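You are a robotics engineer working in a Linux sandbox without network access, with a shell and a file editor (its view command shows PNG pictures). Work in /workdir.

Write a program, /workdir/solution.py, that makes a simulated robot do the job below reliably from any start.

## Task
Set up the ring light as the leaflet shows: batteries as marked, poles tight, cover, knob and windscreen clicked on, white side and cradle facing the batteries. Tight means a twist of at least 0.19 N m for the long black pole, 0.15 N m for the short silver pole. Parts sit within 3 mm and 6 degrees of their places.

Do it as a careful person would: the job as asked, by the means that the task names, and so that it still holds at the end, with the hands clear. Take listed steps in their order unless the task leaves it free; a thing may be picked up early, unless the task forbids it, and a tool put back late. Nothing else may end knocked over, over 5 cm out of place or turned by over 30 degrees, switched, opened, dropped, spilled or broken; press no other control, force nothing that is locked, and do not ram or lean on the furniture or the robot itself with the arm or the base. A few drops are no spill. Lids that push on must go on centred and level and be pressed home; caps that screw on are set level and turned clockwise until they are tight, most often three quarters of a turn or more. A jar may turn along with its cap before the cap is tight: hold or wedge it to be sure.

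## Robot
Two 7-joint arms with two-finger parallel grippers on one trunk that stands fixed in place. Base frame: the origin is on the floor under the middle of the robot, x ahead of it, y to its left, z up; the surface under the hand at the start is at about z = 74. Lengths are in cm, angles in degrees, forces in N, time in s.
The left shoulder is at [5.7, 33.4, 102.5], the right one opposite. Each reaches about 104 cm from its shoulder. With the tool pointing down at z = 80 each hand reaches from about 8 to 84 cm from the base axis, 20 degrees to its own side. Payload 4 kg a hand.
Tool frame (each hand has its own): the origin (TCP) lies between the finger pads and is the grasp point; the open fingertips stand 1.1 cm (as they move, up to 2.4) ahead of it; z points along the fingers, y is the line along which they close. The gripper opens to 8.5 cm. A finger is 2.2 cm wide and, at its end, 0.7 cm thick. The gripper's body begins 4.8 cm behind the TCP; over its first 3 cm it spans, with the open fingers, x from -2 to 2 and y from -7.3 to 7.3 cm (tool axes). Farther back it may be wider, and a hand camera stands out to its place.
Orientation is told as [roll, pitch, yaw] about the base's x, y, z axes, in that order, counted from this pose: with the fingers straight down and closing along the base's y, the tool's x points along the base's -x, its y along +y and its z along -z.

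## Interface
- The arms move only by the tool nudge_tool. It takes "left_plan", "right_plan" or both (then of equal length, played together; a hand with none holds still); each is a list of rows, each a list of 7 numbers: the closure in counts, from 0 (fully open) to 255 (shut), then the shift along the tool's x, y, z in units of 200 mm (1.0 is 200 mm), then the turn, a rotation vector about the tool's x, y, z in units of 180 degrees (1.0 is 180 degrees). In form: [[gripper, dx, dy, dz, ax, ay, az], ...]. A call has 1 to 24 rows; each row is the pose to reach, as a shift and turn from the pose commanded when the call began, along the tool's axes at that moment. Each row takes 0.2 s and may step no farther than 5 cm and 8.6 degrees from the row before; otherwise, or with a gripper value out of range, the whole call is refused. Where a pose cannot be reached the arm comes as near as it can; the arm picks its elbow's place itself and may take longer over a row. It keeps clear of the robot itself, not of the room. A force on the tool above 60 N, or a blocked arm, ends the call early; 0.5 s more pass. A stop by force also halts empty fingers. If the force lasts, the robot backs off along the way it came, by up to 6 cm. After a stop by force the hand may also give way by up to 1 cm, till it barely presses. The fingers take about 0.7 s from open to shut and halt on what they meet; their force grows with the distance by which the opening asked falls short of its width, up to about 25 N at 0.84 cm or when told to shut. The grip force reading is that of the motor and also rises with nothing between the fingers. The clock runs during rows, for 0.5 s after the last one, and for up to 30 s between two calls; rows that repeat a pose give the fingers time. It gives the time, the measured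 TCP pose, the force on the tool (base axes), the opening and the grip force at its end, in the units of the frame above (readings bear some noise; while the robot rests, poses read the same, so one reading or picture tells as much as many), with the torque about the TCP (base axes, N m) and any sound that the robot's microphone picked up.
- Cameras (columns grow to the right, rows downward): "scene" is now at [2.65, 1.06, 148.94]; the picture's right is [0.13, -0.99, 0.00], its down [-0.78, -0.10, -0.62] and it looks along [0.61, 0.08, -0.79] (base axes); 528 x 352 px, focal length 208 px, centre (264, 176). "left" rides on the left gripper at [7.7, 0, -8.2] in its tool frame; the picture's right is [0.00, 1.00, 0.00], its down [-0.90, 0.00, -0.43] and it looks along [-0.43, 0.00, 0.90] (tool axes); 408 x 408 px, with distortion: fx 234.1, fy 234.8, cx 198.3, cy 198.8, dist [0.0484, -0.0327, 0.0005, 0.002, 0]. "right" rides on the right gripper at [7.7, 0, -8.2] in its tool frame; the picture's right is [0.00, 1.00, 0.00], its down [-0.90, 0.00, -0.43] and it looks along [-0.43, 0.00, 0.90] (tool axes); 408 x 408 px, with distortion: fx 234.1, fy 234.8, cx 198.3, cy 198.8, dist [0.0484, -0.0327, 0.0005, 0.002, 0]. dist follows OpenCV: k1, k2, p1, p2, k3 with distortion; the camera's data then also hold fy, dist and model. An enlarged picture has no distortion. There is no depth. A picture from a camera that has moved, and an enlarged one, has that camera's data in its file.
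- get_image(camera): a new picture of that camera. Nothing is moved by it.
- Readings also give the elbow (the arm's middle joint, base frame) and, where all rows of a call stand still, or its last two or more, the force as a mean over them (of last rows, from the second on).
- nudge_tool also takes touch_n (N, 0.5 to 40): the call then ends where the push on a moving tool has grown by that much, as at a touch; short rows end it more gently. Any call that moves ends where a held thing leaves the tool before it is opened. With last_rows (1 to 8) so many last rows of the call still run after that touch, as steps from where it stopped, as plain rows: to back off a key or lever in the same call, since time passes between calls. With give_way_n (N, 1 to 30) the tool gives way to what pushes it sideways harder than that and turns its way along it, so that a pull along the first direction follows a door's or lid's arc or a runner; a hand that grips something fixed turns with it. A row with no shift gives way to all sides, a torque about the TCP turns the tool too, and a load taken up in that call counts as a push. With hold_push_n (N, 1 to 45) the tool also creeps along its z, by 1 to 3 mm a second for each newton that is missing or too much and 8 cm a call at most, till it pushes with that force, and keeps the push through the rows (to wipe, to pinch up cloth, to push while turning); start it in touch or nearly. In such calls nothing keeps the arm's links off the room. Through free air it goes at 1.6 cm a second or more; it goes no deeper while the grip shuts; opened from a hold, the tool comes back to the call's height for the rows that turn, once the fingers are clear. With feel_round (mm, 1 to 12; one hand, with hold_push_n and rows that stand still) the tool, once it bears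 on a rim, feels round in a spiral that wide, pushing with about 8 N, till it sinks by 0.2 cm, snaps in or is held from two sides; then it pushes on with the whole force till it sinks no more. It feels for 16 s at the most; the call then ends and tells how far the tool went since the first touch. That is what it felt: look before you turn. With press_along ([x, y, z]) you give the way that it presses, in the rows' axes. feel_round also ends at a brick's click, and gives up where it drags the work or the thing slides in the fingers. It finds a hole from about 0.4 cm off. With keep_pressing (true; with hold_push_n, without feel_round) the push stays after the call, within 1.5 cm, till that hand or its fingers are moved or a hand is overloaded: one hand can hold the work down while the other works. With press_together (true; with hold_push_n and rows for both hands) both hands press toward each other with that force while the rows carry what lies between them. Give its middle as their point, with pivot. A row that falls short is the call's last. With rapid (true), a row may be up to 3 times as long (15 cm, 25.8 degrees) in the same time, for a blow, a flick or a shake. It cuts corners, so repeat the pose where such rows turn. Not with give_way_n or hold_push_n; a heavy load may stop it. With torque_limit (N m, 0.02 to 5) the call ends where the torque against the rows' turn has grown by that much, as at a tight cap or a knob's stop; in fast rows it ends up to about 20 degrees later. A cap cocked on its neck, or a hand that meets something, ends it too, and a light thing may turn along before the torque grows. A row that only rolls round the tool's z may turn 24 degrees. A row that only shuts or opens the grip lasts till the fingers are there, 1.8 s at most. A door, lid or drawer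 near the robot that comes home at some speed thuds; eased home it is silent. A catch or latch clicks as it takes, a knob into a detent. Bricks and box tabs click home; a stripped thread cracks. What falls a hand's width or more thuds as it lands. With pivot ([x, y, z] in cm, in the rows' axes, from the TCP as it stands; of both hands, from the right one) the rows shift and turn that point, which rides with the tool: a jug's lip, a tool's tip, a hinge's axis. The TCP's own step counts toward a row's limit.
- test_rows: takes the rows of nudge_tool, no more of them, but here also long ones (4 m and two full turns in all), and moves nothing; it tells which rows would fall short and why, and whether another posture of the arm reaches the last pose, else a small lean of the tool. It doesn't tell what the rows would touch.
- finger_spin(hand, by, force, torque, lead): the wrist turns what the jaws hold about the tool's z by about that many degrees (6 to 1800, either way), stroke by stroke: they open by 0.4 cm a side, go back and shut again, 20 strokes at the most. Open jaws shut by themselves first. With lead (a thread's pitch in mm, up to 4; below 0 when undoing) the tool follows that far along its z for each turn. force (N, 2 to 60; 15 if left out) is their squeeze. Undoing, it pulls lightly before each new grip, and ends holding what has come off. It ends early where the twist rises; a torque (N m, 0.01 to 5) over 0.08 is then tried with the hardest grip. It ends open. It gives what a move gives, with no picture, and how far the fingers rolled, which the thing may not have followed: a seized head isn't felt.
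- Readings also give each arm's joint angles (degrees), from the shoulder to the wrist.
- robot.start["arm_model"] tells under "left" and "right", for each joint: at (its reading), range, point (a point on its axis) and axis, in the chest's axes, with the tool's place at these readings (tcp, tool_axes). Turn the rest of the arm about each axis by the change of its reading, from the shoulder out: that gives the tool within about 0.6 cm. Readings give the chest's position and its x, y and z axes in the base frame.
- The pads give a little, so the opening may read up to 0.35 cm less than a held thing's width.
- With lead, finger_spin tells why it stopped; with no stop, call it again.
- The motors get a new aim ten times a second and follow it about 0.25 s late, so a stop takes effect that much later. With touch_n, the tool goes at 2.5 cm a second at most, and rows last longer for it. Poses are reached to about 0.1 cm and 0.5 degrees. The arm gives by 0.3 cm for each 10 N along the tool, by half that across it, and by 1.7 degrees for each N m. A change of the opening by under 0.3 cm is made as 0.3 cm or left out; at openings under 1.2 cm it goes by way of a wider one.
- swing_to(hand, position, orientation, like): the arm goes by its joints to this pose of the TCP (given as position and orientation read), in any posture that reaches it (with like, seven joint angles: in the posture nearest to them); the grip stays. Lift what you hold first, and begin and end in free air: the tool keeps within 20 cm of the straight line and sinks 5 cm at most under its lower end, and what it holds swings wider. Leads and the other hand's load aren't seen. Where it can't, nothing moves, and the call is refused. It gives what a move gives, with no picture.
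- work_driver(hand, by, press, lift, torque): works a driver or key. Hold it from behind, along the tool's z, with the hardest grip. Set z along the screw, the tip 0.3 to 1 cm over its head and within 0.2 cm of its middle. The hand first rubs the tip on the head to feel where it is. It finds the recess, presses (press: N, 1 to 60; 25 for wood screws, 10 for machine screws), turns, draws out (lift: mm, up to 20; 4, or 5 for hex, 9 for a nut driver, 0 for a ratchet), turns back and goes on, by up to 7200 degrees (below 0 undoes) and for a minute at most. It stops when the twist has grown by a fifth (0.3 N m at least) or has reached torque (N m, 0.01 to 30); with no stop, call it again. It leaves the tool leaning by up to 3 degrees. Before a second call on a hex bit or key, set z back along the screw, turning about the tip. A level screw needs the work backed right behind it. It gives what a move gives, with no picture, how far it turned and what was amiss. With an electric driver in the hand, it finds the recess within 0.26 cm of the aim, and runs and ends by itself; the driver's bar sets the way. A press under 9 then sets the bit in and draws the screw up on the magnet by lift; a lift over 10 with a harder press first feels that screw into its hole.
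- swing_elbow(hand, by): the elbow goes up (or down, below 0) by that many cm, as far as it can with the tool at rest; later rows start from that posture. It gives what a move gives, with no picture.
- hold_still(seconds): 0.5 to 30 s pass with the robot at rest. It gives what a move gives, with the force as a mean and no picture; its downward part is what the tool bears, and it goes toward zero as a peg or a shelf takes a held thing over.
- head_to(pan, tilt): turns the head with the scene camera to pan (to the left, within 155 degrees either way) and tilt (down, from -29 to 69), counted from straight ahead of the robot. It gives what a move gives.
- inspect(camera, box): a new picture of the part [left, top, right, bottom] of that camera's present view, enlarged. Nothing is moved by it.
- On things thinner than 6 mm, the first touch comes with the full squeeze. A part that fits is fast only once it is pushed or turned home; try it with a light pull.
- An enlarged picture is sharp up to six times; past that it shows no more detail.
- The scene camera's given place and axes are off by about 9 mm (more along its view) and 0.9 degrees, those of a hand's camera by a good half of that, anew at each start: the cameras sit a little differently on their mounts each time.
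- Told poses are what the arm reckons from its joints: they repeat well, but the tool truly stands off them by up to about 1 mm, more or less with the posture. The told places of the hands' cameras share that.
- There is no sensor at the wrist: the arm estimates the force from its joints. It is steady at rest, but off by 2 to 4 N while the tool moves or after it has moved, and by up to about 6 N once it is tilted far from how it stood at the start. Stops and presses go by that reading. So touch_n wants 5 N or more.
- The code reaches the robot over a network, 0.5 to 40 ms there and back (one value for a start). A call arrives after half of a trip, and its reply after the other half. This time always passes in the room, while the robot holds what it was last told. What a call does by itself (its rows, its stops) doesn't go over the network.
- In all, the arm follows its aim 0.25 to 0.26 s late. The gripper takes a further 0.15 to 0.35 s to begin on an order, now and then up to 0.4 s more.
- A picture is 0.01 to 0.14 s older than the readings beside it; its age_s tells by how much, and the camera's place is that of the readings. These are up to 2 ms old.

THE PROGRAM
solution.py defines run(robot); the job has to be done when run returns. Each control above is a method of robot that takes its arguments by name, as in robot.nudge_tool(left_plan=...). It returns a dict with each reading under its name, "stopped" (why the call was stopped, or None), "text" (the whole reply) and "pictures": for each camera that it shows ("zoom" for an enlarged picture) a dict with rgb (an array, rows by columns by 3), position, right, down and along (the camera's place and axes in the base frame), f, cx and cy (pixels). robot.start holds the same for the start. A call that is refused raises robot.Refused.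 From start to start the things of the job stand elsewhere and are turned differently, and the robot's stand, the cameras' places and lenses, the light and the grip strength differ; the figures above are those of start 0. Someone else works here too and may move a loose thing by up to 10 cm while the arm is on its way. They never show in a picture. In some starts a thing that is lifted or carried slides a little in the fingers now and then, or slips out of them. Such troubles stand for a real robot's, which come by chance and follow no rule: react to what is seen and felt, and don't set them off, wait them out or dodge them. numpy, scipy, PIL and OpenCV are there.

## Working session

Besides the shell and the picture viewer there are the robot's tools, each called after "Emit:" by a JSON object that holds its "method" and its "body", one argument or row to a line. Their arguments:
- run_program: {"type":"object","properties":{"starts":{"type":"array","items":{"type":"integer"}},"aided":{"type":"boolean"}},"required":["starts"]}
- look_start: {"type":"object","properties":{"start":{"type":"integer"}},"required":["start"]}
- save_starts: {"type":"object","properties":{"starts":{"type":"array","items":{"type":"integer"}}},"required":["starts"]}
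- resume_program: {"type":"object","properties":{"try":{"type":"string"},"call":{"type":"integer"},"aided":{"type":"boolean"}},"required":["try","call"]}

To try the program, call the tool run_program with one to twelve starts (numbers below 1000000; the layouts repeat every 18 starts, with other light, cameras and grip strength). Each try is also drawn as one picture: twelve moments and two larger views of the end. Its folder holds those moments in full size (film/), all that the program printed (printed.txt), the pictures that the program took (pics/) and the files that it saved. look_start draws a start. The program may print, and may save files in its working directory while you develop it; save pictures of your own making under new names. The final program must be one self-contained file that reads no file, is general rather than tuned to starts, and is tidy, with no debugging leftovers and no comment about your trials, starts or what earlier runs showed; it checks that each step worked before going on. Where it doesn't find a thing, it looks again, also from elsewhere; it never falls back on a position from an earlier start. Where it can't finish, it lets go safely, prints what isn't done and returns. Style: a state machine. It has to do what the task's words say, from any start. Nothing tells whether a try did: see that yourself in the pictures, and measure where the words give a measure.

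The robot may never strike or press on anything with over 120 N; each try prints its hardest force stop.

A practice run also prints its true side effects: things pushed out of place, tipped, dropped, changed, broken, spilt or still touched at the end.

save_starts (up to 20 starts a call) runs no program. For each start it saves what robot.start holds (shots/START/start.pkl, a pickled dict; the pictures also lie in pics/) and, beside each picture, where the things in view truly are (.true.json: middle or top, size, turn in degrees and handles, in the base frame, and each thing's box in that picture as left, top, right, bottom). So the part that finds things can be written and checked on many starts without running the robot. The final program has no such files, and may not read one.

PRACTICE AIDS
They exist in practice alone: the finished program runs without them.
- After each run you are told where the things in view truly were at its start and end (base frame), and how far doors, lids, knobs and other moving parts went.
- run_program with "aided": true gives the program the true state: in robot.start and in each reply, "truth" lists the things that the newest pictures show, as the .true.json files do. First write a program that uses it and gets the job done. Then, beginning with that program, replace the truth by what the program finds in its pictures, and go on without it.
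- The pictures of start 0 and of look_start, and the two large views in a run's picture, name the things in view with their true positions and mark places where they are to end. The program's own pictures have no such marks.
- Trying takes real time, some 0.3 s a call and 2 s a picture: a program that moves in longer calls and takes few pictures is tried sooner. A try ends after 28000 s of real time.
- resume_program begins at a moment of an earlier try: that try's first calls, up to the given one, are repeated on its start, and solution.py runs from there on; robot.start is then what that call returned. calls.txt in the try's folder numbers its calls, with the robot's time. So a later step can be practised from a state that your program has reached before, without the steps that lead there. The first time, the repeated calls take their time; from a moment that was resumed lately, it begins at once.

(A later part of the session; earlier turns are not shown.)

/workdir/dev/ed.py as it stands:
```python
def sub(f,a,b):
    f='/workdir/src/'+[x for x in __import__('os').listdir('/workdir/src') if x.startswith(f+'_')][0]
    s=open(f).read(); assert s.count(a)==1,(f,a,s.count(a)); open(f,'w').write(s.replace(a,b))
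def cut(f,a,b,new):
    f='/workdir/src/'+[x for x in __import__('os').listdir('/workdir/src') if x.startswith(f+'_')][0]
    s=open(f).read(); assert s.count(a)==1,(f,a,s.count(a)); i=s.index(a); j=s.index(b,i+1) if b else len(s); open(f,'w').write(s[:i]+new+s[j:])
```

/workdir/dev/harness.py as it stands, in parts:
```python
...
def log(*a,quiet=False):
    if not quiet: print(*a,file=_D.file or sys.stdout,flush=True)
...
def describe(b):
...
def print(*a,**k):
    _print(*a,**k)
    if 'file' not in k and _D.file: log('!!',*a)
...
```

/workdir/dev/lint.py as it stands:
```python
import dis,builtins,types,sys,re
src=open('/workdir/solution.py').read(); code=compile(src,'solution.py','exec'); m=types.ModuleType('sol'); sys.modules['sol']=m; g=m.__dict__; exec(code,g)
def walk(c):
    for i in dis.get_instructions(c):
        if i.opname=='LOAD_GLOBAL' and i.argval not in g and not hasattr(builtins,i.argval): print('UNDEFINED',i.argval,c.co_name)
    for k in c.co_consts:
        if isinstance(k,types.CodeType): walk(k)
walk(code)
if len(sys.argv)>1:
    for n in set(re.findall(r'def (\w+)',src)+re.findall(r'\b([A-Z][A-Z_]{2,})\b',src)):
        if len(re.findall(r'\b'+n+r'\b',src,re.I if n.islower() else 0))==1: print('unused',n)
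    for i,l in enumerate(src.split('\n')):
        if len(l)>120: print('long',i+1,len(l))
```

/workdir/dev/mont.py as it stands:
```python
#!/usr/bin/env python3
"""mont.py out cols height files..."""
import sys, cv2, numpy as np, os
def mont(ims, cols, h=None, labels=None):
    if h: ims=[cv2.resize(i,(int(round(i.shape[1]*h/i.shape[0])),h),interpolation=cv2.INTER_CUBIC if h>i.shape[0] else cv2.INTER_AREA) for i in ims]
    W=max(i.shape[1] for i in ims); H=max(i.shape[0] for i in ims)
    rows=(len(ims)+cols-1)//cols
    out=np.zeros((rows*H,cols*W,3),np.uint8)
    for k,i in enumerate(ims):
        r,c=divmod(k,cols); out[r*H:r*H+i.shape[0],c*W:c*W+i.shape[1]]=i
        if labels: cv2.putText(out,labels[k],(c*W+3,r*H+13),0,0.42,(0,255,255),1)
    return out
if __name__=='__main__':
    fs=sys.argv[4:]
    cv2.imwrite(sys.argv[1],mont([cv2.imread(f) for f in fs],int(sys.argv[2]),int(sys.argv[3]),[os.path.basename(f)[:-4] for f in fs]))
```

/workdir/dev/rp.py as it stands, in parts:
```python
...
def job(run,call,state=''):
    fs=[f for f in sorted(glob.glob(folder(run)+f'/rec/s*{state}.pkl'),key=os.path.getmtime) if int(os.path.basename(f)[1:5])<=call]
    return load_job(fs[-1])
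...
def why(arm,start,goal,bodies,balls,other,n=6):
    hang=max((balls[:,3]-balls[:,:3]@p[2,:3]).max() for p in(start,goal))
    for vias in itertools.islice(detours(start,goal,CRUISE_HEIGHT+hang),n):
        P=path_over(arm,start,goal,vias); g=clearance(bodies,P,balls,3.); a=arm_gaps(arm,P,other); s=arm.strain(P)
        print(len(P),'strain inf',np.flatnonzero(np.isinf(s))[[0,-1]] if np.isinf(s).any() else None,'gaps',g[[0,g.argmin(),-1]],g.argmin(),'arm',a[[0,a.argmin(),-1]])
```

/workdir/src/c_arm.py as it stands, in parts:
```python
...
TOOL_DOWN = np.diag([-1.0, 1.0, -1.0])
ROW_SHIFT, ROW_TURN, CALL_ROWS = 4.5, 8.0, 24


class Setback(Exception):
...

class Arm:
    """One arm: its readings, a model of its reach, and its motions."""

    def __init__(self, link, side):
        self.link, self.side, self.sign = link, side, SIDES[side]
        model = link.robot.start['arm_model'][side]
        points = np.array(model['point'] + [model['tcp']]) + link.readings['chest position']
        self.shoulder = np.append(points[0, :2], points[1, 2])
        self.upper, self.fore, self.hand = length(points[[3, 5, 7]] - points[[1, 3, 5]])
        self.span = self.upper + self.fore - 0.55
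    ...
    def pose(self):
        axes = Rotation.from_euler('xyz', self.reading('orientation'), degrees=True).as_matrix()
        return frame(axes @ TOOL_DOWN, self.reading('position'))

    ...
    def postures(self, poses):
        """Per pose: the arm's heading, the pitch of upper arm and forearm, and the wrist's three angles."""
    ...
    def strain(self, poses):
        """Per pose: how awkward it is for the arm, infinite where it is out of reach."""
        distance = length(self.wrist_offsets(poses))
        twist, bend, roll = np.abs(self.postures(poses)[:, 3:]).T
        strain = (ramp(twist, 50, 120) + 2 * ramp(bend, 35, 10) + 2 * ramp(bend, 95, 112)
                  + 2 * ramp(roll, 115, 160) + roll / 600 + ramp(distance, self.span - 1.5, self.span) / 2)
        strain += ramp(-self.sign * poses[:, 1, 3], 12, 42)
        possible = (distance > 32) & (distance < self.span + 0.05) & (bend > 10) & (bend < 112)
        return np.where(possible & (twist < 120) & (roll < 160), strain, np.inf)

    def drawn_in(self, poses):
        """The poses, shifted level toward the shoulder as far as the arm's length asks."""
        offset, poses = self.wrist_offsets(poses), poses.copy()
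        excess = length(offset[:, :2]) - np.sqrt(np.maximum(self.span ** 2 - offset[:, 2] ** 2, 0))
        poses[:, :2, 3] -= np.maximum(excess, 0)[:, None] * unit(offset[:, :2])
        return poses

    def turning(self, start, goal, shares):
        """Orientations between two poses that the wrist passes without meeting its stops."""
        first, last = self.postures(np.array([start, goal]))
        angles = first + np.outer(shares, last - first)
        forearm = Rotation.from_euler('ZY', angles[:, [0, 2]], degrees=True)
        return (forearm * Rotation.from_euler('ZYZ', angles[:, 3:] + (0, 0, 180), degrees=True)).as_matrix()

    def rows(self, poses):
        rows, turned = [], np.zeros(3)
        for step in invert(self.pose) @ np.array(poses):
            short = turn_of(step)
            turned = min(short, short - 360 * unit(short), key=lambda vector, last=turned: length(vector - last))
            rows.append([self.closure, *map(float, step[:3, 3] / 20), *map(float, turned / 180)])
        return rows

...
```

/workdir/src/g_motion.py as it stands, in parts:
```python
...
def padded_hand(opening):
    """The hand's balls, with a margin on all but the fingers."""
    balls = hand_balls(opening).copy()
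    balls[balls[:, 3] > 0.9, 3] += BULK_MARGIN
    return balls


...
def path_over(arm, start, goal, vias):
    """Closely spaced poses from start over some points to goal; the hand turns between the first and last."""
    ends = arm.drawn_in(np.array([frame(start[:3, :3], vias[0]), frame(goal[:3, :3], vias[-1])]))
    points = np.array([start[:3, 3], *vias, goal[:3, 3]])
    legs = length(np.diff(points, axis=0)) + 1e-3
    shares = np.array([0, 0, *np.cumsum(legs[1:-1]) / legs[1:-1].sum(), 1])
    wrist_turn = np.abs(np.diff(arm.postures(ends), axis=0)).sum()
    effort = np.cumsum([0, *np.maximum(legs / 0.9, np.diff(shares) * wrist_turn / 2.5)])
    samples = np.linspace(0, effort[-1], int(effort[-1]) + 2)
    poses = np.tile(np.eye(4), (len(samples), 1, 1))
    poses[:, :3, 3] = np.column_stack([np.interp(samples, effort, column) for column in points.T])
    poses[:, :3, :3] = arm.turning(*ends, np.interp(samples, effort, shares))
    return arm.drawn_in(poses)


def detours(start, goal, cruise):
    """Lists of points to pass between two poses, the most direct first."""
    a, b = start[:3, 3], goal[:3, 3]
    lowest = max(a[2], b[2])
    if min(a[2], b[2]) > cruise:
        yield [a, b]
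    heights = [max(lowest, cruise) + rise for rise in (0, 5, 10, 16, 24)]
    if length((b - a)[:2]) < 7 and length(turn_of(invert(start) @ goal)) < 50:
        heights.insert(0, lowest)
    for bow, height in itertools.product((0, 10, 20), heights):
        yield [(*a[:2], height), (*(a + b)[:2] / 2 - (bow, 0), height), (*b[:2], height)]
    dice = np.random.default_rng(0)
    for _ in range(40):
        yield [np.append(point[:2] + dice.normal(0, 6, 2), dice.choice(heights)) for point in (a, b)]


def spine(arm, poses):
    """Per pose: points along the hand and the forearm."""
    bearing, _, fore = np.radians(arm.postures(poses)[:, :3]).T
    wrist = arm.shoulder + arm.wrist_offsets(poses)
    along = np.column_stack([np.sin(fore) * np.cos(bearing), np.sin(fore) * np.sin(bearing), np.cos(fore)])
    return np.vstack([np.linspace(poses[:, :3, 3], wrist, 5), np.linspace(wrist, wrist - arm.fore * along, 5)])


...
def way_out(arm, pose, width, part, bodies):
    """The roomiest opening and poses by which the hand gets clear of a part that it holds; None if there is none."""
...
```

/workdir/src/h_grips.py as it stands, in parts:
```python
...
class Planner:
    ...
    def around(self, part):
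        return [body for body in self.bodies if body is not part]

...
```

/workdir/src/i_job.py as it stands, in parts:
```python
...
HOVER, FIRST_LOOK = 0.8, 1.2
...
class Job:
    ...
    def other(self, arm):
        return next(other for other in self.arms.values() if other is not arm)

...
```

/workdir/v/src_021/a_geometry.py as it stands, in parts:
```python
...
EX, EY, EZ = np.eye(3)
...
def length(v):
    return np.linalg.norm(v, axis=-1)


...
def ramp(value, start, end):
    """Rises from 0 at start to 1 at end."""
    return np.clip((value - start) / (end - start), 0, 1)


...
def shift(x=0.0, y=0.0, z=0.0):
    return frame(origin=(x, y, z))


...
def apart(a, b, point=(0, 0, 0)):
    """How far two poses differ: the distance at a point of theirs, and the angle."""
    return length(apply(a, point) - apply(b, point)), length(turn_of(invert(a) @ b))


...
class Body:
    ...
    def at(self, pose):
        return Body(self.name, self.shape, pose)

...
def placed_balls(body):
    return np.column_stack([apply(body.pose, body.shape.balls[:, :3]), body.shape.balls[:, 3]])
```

```bash
cd /workdir && sed -i 's/arm_gaps(arm,P,other)/arm_gaps(arm,P,other,other.pose)/' dev/rp.py && cat > /tmp/a.py <<'EOF'
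exec(open('/workdir/dev/rp.py').read())
for r,c in(('12',230),('12',582),('2',399),('5',331),('5',585),('5',810),('9',73),('9',627)):
    J=job('022_start'+r,c+6,'RECOVER'); m=J.transfer; arm=m.arm; o=J.other(arm); p=m.part.pose@m.grip; e=way_out(arm,p,m.width,m.part,J.scene.around(m.part)); print(r,c,describe(m)[:60],'other at',o.pose[:3,3],'own',arm.pose[:3,3])
    P=path_over(arm,arm.pose,e[1][-1],next(detours(arm.pose,e[1][-1],90))); i=np.flatnonzero(np.isinf(arm.strain(P)))
    if len(i): print('  ',arm.postures(P[i[[0,-1]]]).ravel(),P[i[[0,-1]],:3,3].ravel())
    why(arm,arm.pose,e[1][-1],J.scene.around(),padded_hand(e[0]),o,1)
J=job('022_start5',862,'CARRY'); m=J.transfer; arm=m.arm; g=shift(z=m.hover+FIRST_LOOK)@m.placing; print(describe(m)); why(arm,arm.pose,g,J.scene.around(m.part),np.vstack([padded_hand(2.1),placed_balls(m.part.at(m.held))]),J.other(arm),3)
EOF
python /tmp/a.py
```

```text
12 230 black pole right final=True cost 1.3 w 2.5 tilt 29>45 grip [ other at [ 42.45  38.77 112.07] own [ 42.43 -37.14 112.12]
   [ 25.32  36.66  78.46  -0.01 112.21  -5.6   47.6   68.84  83.02 -24.9  112.49 -62.14] [ 51.38 -11.53 112.12  56.61   4.56  94.32]
201 strain inf [101 187] gaps [3.   2.74 2.74] 200 arm [57.43 10.36 10.47]
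12 582 windscreen left final=True cost 2.8 w 3.4 tilt 33>60 grip [1 other at [ 27.7  -60.71 111.62] own [ 42.38  38.76 112.18]
   [-29.4   37.59  77.53   3.97 112.2   -5.56 -52.81  64.76  78.93  32.37 112.54  47.77] [ 51.52   9.65 112.18  55.62  -7.06 100.5 ]
199 strain inf [ 98 176] gaps [3.   1.89 1.89] 198 arm [62.43 29.12 30.43]
2 399 black pole left final=True cost 2.3 w 2.5 tilt 30>60 grip [  other at [ 42.3  -27.18 112.23] own [ 42.34  48.61 112.18]
   [ 12.06  28.15  89.87 -16.43 112.24 -26.07 -13.33  43.76  96.72  -1.2  113.26  -2.17] [ 46.48  33.34 112.18  49.54  22.07 102.42]
135 strain inf [ 57 110] gaps [3.   2.25 2.25] 134 arm [61.17 33.34 38.12]
5 331 silver pole right final=True cost 1.2 w 2.5 tilt 17>45 grip  other at [ 42.31  49.12 112.17] own [ 42.31 -26.81 112.15]
   [ 28.1   41.56  73.55   3.85 112.34  -3.66  41.28  65.48  79.65 -13.   112.46 -49.81] [ 53.52  -5.47 112.15  57.3    3.44  96.06]
193 strain inf [107 177] gaps [3. 3. 3.] 0 arm [61.59 27.09 27.09]
5 585 microphone right final=True cost 3.0 w 2.1 tilt 46>45 grip [ other at [ 42.43  48.95 112.38] own [ 42.38 -26.73 112.17]
   [ 24.41  34.44  81.18  -7.84 112.27   7.82  41.36  63.48  97.57 -35.08 112.78 -37.69] [ 51.   -16.89 112.17  57.28  -9.73  95.56]
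210 strain inf [101 193] gaps [3.   2.12 2.12] 209 arm [61.4  27.54 28.69]
5 810 ring right final=True cost 2.2 w 2.2 tilt 60>60 grip [ 0.63  other at [ 42.4   49.01 112.16] own [69.34 -4.43 86.71]
   [  2.22  80.92  95.09  67.34 112.46  62.18  48.15  60.99  97.55 -32.87 112.06 -47.88] [65.06 -4.32 96.4  53.16 -3.72 96.4 ]
153 strain inf [ 35 125] gaps [0.79 0.79 3.  ] 0 arm [53.03 18.58 22.03]
9 73 battery right final=True cost 1.4 w 1.4 tilt 0>0 grip [ 1.92 other at [ 28.08  59.09 111.56] own [ 42.48 -40.46 112.16]
   [  38.03   47.52   67.68    8.21  112.96  -59.59   48.4    53.46   67.64   -0.06  112.64 -102.5 ] [ 50.48   6.96 112.16  47.66  13.89 108.55]
199 strain inf [129 167] gaps [3.   2.62 2.62] 198 arm [62.15 30.79 33.63]
9 627 windscreen left final=True cost 0.2 w 3.4 tilt 0>0 grip [-0. other at [ 42.39 -40.49 112.11] own [ 42.34  35.32 112.13]
   [-37.18  47.13  67.81  -4.75 112.35  -9.17 -42.5   53.41  67.59  -0.01 112.41   3.36] [ 52.23  -5.06 112.13  52.33  -9.48 108.6 ]
159 strain inf [109 128] gaps [3.   1.18 1.18] 158 arm [57.69 15.49 19.89]
ring right final=False cost 2.4 w 2.2 tilt 60>60 grip [ 1.28  0.   18.04] pick [53.26 -7.52 93.14] put [53.2  -7.46 93.16]
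3 strain inf None gaps [1.9 1.9 3. ] 0 arm [25.36 25.21 25.21]
20 strain inf None gaps [1.9 1.9 3. ] 0 arm [25.36 24.8  25.21]
32 strain inf None gaps [1.9 1.9 3. ] 0 arm [25.36 24.8  25.21]
```

```bash
cd /workdir && python - <<'EOF'
exec(open('/workdir/dev/ed.py').read())
cut('c','    def turning(self','    def rows(self','''    def eased(self, poses):
        """The poses, drawn in and leant as far as the arm's length and the wrist's stop ask."""
        poses = self.drawn_in(poses)
        postures = self.postures(poses)
        postures[:, 4] = np.minimum(postures[:, 4], MOST_BEND - 0.3)
        poses[:, :3, :3] = tool_axes(postures)
        return self.drawn_in(poses)

''')
sub('c','(bend < 112)','(bend < MOST_BEND)')
sub('c','ramp(bend, 95, 112)','ramp(bend, 95, MOST_BEND)')
sub('c','ROW_SHIFT, ROW_TURN, CALL_ROWS = 4.5, 8.0, 24\n','ROW_SHIFT, ROW_TURN, CALL_ROWS = 4.5, 8.0, 24\nMOST_BEND = 112\n')
sub('c','''class Arm:
''','''def tool_axes(postures):
    forearm = Rotation.from_euler('ZY', postures[:, [0, 2]], degrees=True)
    return (forearm * Rotation.from_euler('ZYZ', postures[:, 3:] + (0, 0, 180), degrees=True)).as_matrix()


class Arm:
''')
sub('g','''    wrist_turn = np.abs(np.diff(arm.postures(ends), axis=0)).sum()
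''','''    first, last = arm.postures(ends)
    wrist_turn = np.abs(last - first).sum()
''')
sub('g','''    poses[:, :3, :3] = arm.turning(*ends, np.interp(samples, effort, shares))
    return arm.drawn_in(poses)''','''    poses[:, :3, :3] = tool_axes(first + np.outer(np.interp(samples, effort, shares), last - first))
    return arm.eased(poses)''')
cut('g','''    lowest = max(a[2], b[2])''','def spine(','''    heights = [cruise + rise for rise in (0, 5, 10, 16, 24, -5)]
    if length((b - a)[:2]) < 7 and apart(start, goal)[1] < 50:
        heights.insert(0, max(a[2], b[2]))
    for bow, height in itertools.product((0, 10, 20), heights):
        first, last = (np.maximum(point, (-np.inf, -np.inf, height)) for point in (a, b))
        yield [first, (first + last) / 2 - bow * EX, last]
    dice = np.random.default_rng(0)
    for _ in range(40):
        yield [np.append(point[:2] + dice.normal(0, 6, 2), dice.choice(heights)) for point in (a, b)]


''')
EOF
cat > dev/sum.sh <<'EOF'
#!/bin/bash
# sum.sh run : plans and setbacks
for d in /workdir/runs/$1*; do echo "== $(basename $d) $(tail -1 $d/log.txt | cut -c1-40)"; awk '/^[A-Z_]+ .*call/{c=$(NF-3)} /^!!|LOST|FELT|final=False|REFUSED/{print c": "substr($0,1,125)}' $d/log.txt; done
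EOF
cat > dev/at.sh <<'EOF'
#!/bin/bash
# at.sh run from to [width]: log between calls
awk -v a=$2 -v b=$3 '/^[A-Z_]+ .*call/{c=$(NF-3)} /^ +#[0-9]+/{c=substr($1,2)+0} c>=a&&c<=b{sub(/ views .*/,""); gsub(/ +/," "); print}' /workdir/runs/$1/log.txt | grep -v "^ assembly\|^ slips" | cut -c1-${4:-175}
EOF
chmod +x dev/*.sh; dev/at.sh 022_start5 855 866; echo; dev/sum.sh 022 | grep -v "no free"
```

```text
 #855 nudge r18 t=1314 [49.35 -3.45 96.35] F [-0.9 1.3 3.3] w 4.41 0.1 
 adopt ring [0.5 0.46 0.46 0.42 0.3 ] [54.11 -8.47 84.4 ] yaw 132.9 tilt 0.1 | err [ 0.01 -0.07 -0. ] yaw 133 tilt 0
 moved 0.09 0.4
GRIP ring call 858 t=1314 real 1417
 #859 nudge r11 t=1318 {'touch_n': 7.0} [51.36 -5.65 94.75] F [-1.6 3. 4. ] w 4.41 0.0 
 #860 nudge r11 t=1321 {'touch_n': 7.0} [53.22 -7.47 93.17] F [-1.3 1.2 4.3] w 4.41 0.0 
 #861 nudge r1 t=1322 [53.2 -7.46 93.16] F [-1.2 1.1 4.5] w 2.06 35.4 
 #862 nudge r6 t=1324 [53.23 -7.47 96. ] F [-0.8 1.6 1. ] w 2.06 35.5 
CARRY ring call 862 t=1324 real 1423
!! carry, ring: there is no free route
RECOVER ring call 862 t=1324 real 1423
CARRY ring call 862 t=1324 real 1423
 #864 nudge r1 t=1325 [53.2 -7.43 97.1 ] F [-0.5 0.7 0.8] w 2.06 35.7 
ALIGN ring call 864 t=1325 real 1424
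 held 0.58 [54.14 -8.48 88.38] yaw 133.7 tilt 0.3 | err [ 0.04 -0.08 0.08] yaw 133 tilt 0 in hand [-0.09 -0.05 0.06] [-0.8 0.3 -0.3]
 align 1.20 0.8 [-0.03 0.07 -1.19]

== 022_start0   adopt board [0.56 0.55 0.32 0.32 0.29]
== 022_start12 END real 1139
517:   plan windscreen left final=False cost 6.6 w 3.4 tilt 21>15 grip [ 1.68 -0.45  1.23] pick [74.66 -8.37 77.35] put [59.19 -7.
537: !! lower, windscreen: stopped in row 8 (left hand): the held thing left the tool; the commanded pose is now the measured one
548:   plan windscreen left final=False cost 7.0 w 3.4 tilt 21>21 grip [ 1.46 -0.01  1.83] pick [75.27 -8.45 77.06] put [58.7  -7.
688: !! The ring light is set up.
== 022_start16 END real 1265
367: !! carry, silver pole: stopped in row 3 (right hand): the held thing left the tool; the commanded pose is now the measured on
489:   plan ring right final=False cost 10.2 w 2.2 tilt 0>0 grip [ 0.   -0.   18.03] pick [ 72.81 -31.93  93.14] put [ 60.97 -23.7
515:   plan microphone right final=False cost 6.9 w 2.1 tilt 21>15 grip [ 1.97 -0.    3.59] pick [ 80.7  -33.68  76.93] put [57.38
523:   plan microphone right final=False cost 7.3 w 2.1 tilt 17>21 grip [ 1.9  -0.51  3.59] pick [ 80.65 -33.44  76.99] put [58.38
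583: !! choose, windscreen: no grip was found
623: !! choose, windscreen: no grip was found
659: !! choose, windscreen: no grip was found
695: !! choose, windscreen: no grip was found
697: !! halted 10
== 022_start2 END real 813
49: !! approach, battery: the battery is not where it was
218:   plan knob left final=False cost 5.9 w 2.4 tilt 1>0 grip [ 1.46 -0.01  1.2 ] pick [54.52 16.54 76.69] put [47.84 22.19 77.87
268:   FELT height 0.11
299: !! carry, crossbar: stopped in row 4 (left hand): the held thing left the tool; the commanded pose is now the measured one
373:   plan black pole right final=False cost 7.4 w 2.5 tilt 15>15 grip [ 1.94 -0.    5.5 ] pick [ 75.13 -19.8   77.22] put [48.97
512: !! halted 6
== 022_start5 END real 1517
74:   plan battery left final=False cost 6.0 w 1.4 tilt 0>0 grip [ 1.92 -0.    4.  ] pick [51.03 36.93 77.67] put [57.79 -6.81 77
392:   FELT height 0.35
479:   FELT height 1.68
479: !! lower, microphone: the microphone does not go in
497:   LOST microphone
536:   plan microphone right final=False cost 8.6 w 2.1 tilt 15>15 grip [ 1.97 -0.    5.19] pick [77.19 -6.2  76.99] put [ 57.38 -
695:   plan ring right final=False cost 7.9 w 2.2 tilt 0>0 grip [ 0.    0.   18.03] pick [ 65.92 -16.91  93.12] put [54.21 -8.55 9
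732: !! grip, windscreen: the fingers missed the windscreen
904:   FELT height 0.10
915: !! The ring light is set up.
== 022_start9 END real 1098
411:   plan ring right final=False cost 4.9 w 2.2 tilt 0>0 grip [ 0.    0.   18.03] pick [ 67.56 -25.59  93.14] put [ 55.55 -17.6 
597:   plan ring right final=False cost 2.8 w 2.2 tilt 0>0 grip [ 0.   -0.   18.03] pick [ 55.55 -17.6   93.16] put [ 67.52 -25.65
739: !! halted 10
```

```bash
cd /workdir && dev/at.sh 022_start5 455 500 | grep -v "^ has_grip\|^CARRY\|^GRIP\|^RELEASE"; echo; dev/at.sh 022_start5 724 732;  echo; dev/at.sh 022_start5 899 911
```

```text
APPROACH microphone call 456 t=740 real 893
 #457 nudge l1 t=743 [69.64 23.73 92.16] F [ 0.2 -1.7 -1.1] w 4.27 0.0 
 #459 nudge l13 t=746 [71. -4.82 85.15] F [ 0.6 -0.7 0.6] w 4.27 0.1 
 adopt microphone [0.63 0.64 0.6 0.58 0.27] [70.87 -8.21 78.19] yaw -6.3 tilt 2.9 | err [-0.13 -0.11 -0.01] yaw 89 tilt 0
 moved 0.09 4.0
 #463 nudge l1 t=748 [71.04 -4.79 85.11] F [ 0.2 -0.7 0.7] w 3.67 0.0 
 #465 nudge l1 t=749 [71.29 -4.95 85.13] F [ 1. -1.2 -0.3] w 3.67 0.0 
 #466 nudge l21 t=754 {'touch_n': 7.0} [71.02 -7.74 79.7 ] F [ 0.5 0.5 -0.6] w 3.67 0.0 
 #467 nudge l1 t=755 [71.06 -7.78 79.73] F [ 2.3 0.4 -0.7] w 2.06 35.8 
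 #468 nudge l4 t=756 [70.98 -7.74 81.49] F [ 0.5 0.2 -1. ] w 2.06 35.7 
 #470 nudge l16 t=760 [ 63.33 1.53 115.16] F [ 0.1 -0.1 -0.8] w 2.06 35.7 
 #471 nudge l15 t=764 [68.77 1.44 88.82] F [-0.1 -3.4 4.5] w 2.03 35.7 
ALIGN microphone call 471 t=764 real 909
 held 0.69 [69.18 1.4 87.36] yaw -90.3 tilt 0.9 | err [ 0.08 0. -0.04] yaw -167 tilt 0 in hand [ 0.03 -0.07 -0.1 ] [-0.2 -0.5 -0.7]
 align 1.41 0.9 [-0.12 0.01 -1.4 ]
 #475 nudge l3 t=766 [68.65 1.41 87.45] F [ 0.1 -3.5 3.1] w 2.03 35.7 
 held 0.77 [69.09 1.45 85.86] yaw -91.0 tilt 1.4 | err [ 0.09 0.05 -0.14] yaw -168 tilt 1 in hand [-0.07 -0.03 0.13] [0.7 0.8 0.6]
 align 0.12 1.5 [-0.04 0.01 0.11]
 #479 nudge l1 t=767 [68.67 1.43 87.58] F [-1.4 -2.8 1.4] w 2.03 35.6 
LOWER microphone call 479 t=767 real 915
 #480 nudge l11 t=769 {'touch_n': 7.0} [68.64 1.49 86.51] F [-2.1 -1.3 4.6] w 2.03 35.7 stopped in row 6 (left hand): TOUCH
 #481 nudge l7 t=770 {'touch_n': 7.0} [68.63 1.48 86.51] F [-2.1 -1. 4.9] w 2.03 35.2 stopped in row 4 (left hand): TOUCH
 height 1.75
 #482 nudge l8 t=773 {'hold_push_n': 8.4} [68.66 1.48 86.49] F [-3. -0.5 7.9] w 2.03 35.2 
 #483 nudge l1 t=773 [68.63 1.49 86.5 ] F [-0.7 -1.1 6.1] w 2.03 36.0 
 height 1.74
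 #484 nudge l8 t=790 {'hold_push_n': 11.4, 'feel_round': 4} [68.72 1.58 86.41] F [-6.4 -8.5 11.9] w 2.03 35.0 
 #485 nudge l1 t=791 [68.75 1.59 86.44] F [ -3.4 -10.2 5.9] w 2.03 36.1 
 FELT height 1.68
 #486 nudge l3 t=792 [69.21 2.67 87.26] F [-0.5 -1.2 -0.1] w 2.03 36.1 
!! lower, microphone: the microphone does not go in
RECOVER microphone call 486 t=792 real 943
 #488 nudge l14 t=796 [ 70.53 -0.98 100.83] F [ 0.1 -0.8 -3.2] w 2.03 35.3 
 #489 nudge l14 t=799 [70.95 -7.8 82.72] F [-0.5 -0.3 1. ] w 2.03 36.3 
ALIGN microphone call 489 t=799 real 949
 held 0.66 [70.83 -8.28 81.16] yaw 178.2 tilt 4.6 | err [ 0.03 -0.08 0.06] yaw 101 tilt 4 in hand [ 0.05 -0.01 -0. ] [-0.8 0.8 -1.7]
 align 1.17 1.9 [ 0. 0.05 -1.17]
 #493 nudge l3 t=801 [70.85 -7.76 81.56] F [-0.2 -0.6 -0.1] w 2.03 35.5 
LOWER microphone call 493 t=801 real 953
 #494 nudge l8 t=803 {'touch_n': 7.0} [70.98 -7.77 80.94] F [-0.3 -1.4 1.4] w 2.03 35.9 stopped in row 6 (left hand): TOUCH
 #495 nudge l5 t=804 {'touch_n': 7.0} [70.98 -7.72 80.94] F [-0.5 -1.3 1.6] w 2.03 36.4 stopped in row 4 (left hand): TOUCH
 height 1.19
 #496 nudge l1 t=805 [70.89 -7.72 80.93] F [ 0.4 -2.3 0.2] w 4.3 0.1 
 #497 nudge l8 t=807 [71.33 -5.29 85.37] F [-0.2 -2.9 -1.1] w 4.3 0.0 
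CHOOSE microphone call 497 t=807 real 958
 review microphone 0.22 65
 LOST microphone
SURVEY microphone call 499 t=807 real 959

APPROACH windscreen call 725 t=1130 real 1264
 #726 nudge r1 t=1134 [54.38 -8.54 97.91] F [-0.6 0.4 0.1] w 4.03 0.1 
 #728 nudge r16 t=1138 [ 67.63 -11.14 97.89] F [-1.4 0.6 1.4] w 4.03 0.0 
 #729 nudge r16 t=1142 [ 73.77 -12.37 81.37] F [-1.4 1. 3.5] w 4.03 0.0 
 adopt windscreen [0.76 0.76 0.71 0.69 0.46] [ 75.11 -11.6 75.51] yaw -52.1 tilt 90.5 | err [ 0.11 -0. -0.19] yaw -143 tilt 90
 moved 0.22 0.9
 has_grip gap 0.05 [0.33]
GRIP windscreen call 732 t=1142 real 1272

 #900 nudge r1 t=1363 [ 69.11 5.33 108.49] F [ 0.9 1.9 -0.7] w 2.06 36.3 
 held 0.63 [ 69.1 11.68 104.24] yaw -90.6 tilt 0.8 | err [ 0. -0.12 0.24] yaw -91 tilt 1 in hand [-0.01 0.02 -0.02] [-0. 0.1 0. ]
 align 0.10 0.7 [-0.02 0.01 0.1 ]
 #904 nudge r1 t=1365 [ 69.06 5.36 108.63] F [ 0.4 0.3 -1.3] w 2.06 35.8 
LOWER ring call 904 t=1365 real 1473
 #905 nudge r11 t=1368 {'touch_n': 7.0} [ 69.08 5.32 105.91] F [0. 2.4 3.5] w 2.06 35.6 stopped in row 11 (right hand): TOUCH
 height 0.15
 #906 nudge r8 t=1370 {'hold_push_n': 5.7} [ 69.08 5.3 105.9 ] F [0. 2. 5.5] w 2.06 35.9 
 #907 nudge r1 t=1372 [ 69.09 5.33 106.19] F [-0.3 1.2 0.5] w 2.06 35.9 
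 height 0.41
 #908 nudge r8 t=1389 {'hold_push_n': 8.7, 'feel_round': 4} [ 68.69 5.42 105.83] F [ 2.1 -2.5 7. ] w 2.13 35.5 
 #909 nudge r1 t=1390 [ 68.73 5.45 105.85] F [ 1.6 -1.4 4.9] w 2.13 35.8 
 #910 nudge r1 t=1390 [ 68.73 5.52 105.89] F [ 2.2 -1.2 3. ] w 2.13 35.8 
 FELT height 0.10
RELEASE ring call 910 t=1390 real 1510
 #911 nudge r1 t=1392 [ 68.53 5.74 105.71] F [0.7 0.9 1.5] w 6.23 0.0 
```

```bash
cd /workdir && ls && wc -l src/* && cat dev/build.sh
```

```text
dev
pics
runs
shots
solution.py
src
start0
v
   337 src/a_geometry.py
   160 src/b_shapes.py
   208 src/c_arm.py
   291 src/d_view.py
   208 src/e_search.py
   195 src/f_scene.py
   125 src/g_motion.py
   289 src/h_grips.py
   386 src/i_job.py
  2199 total
#!/bin/bash
# build.sh [final] | [STOP_AT QUIT_AT RESUME]
cd /workdir
if [ "$1" = final ]; then cat src/*.py | grep -v '# dev$' > solution.py
else (cat src/*.py dev/harness.py; echo "STOP_AT=${1:-0}; QUIT_AT=${2:-99}; RESUME='$3'") > solution.py; fi
python dev/lint.py; wc -l solution.py
```

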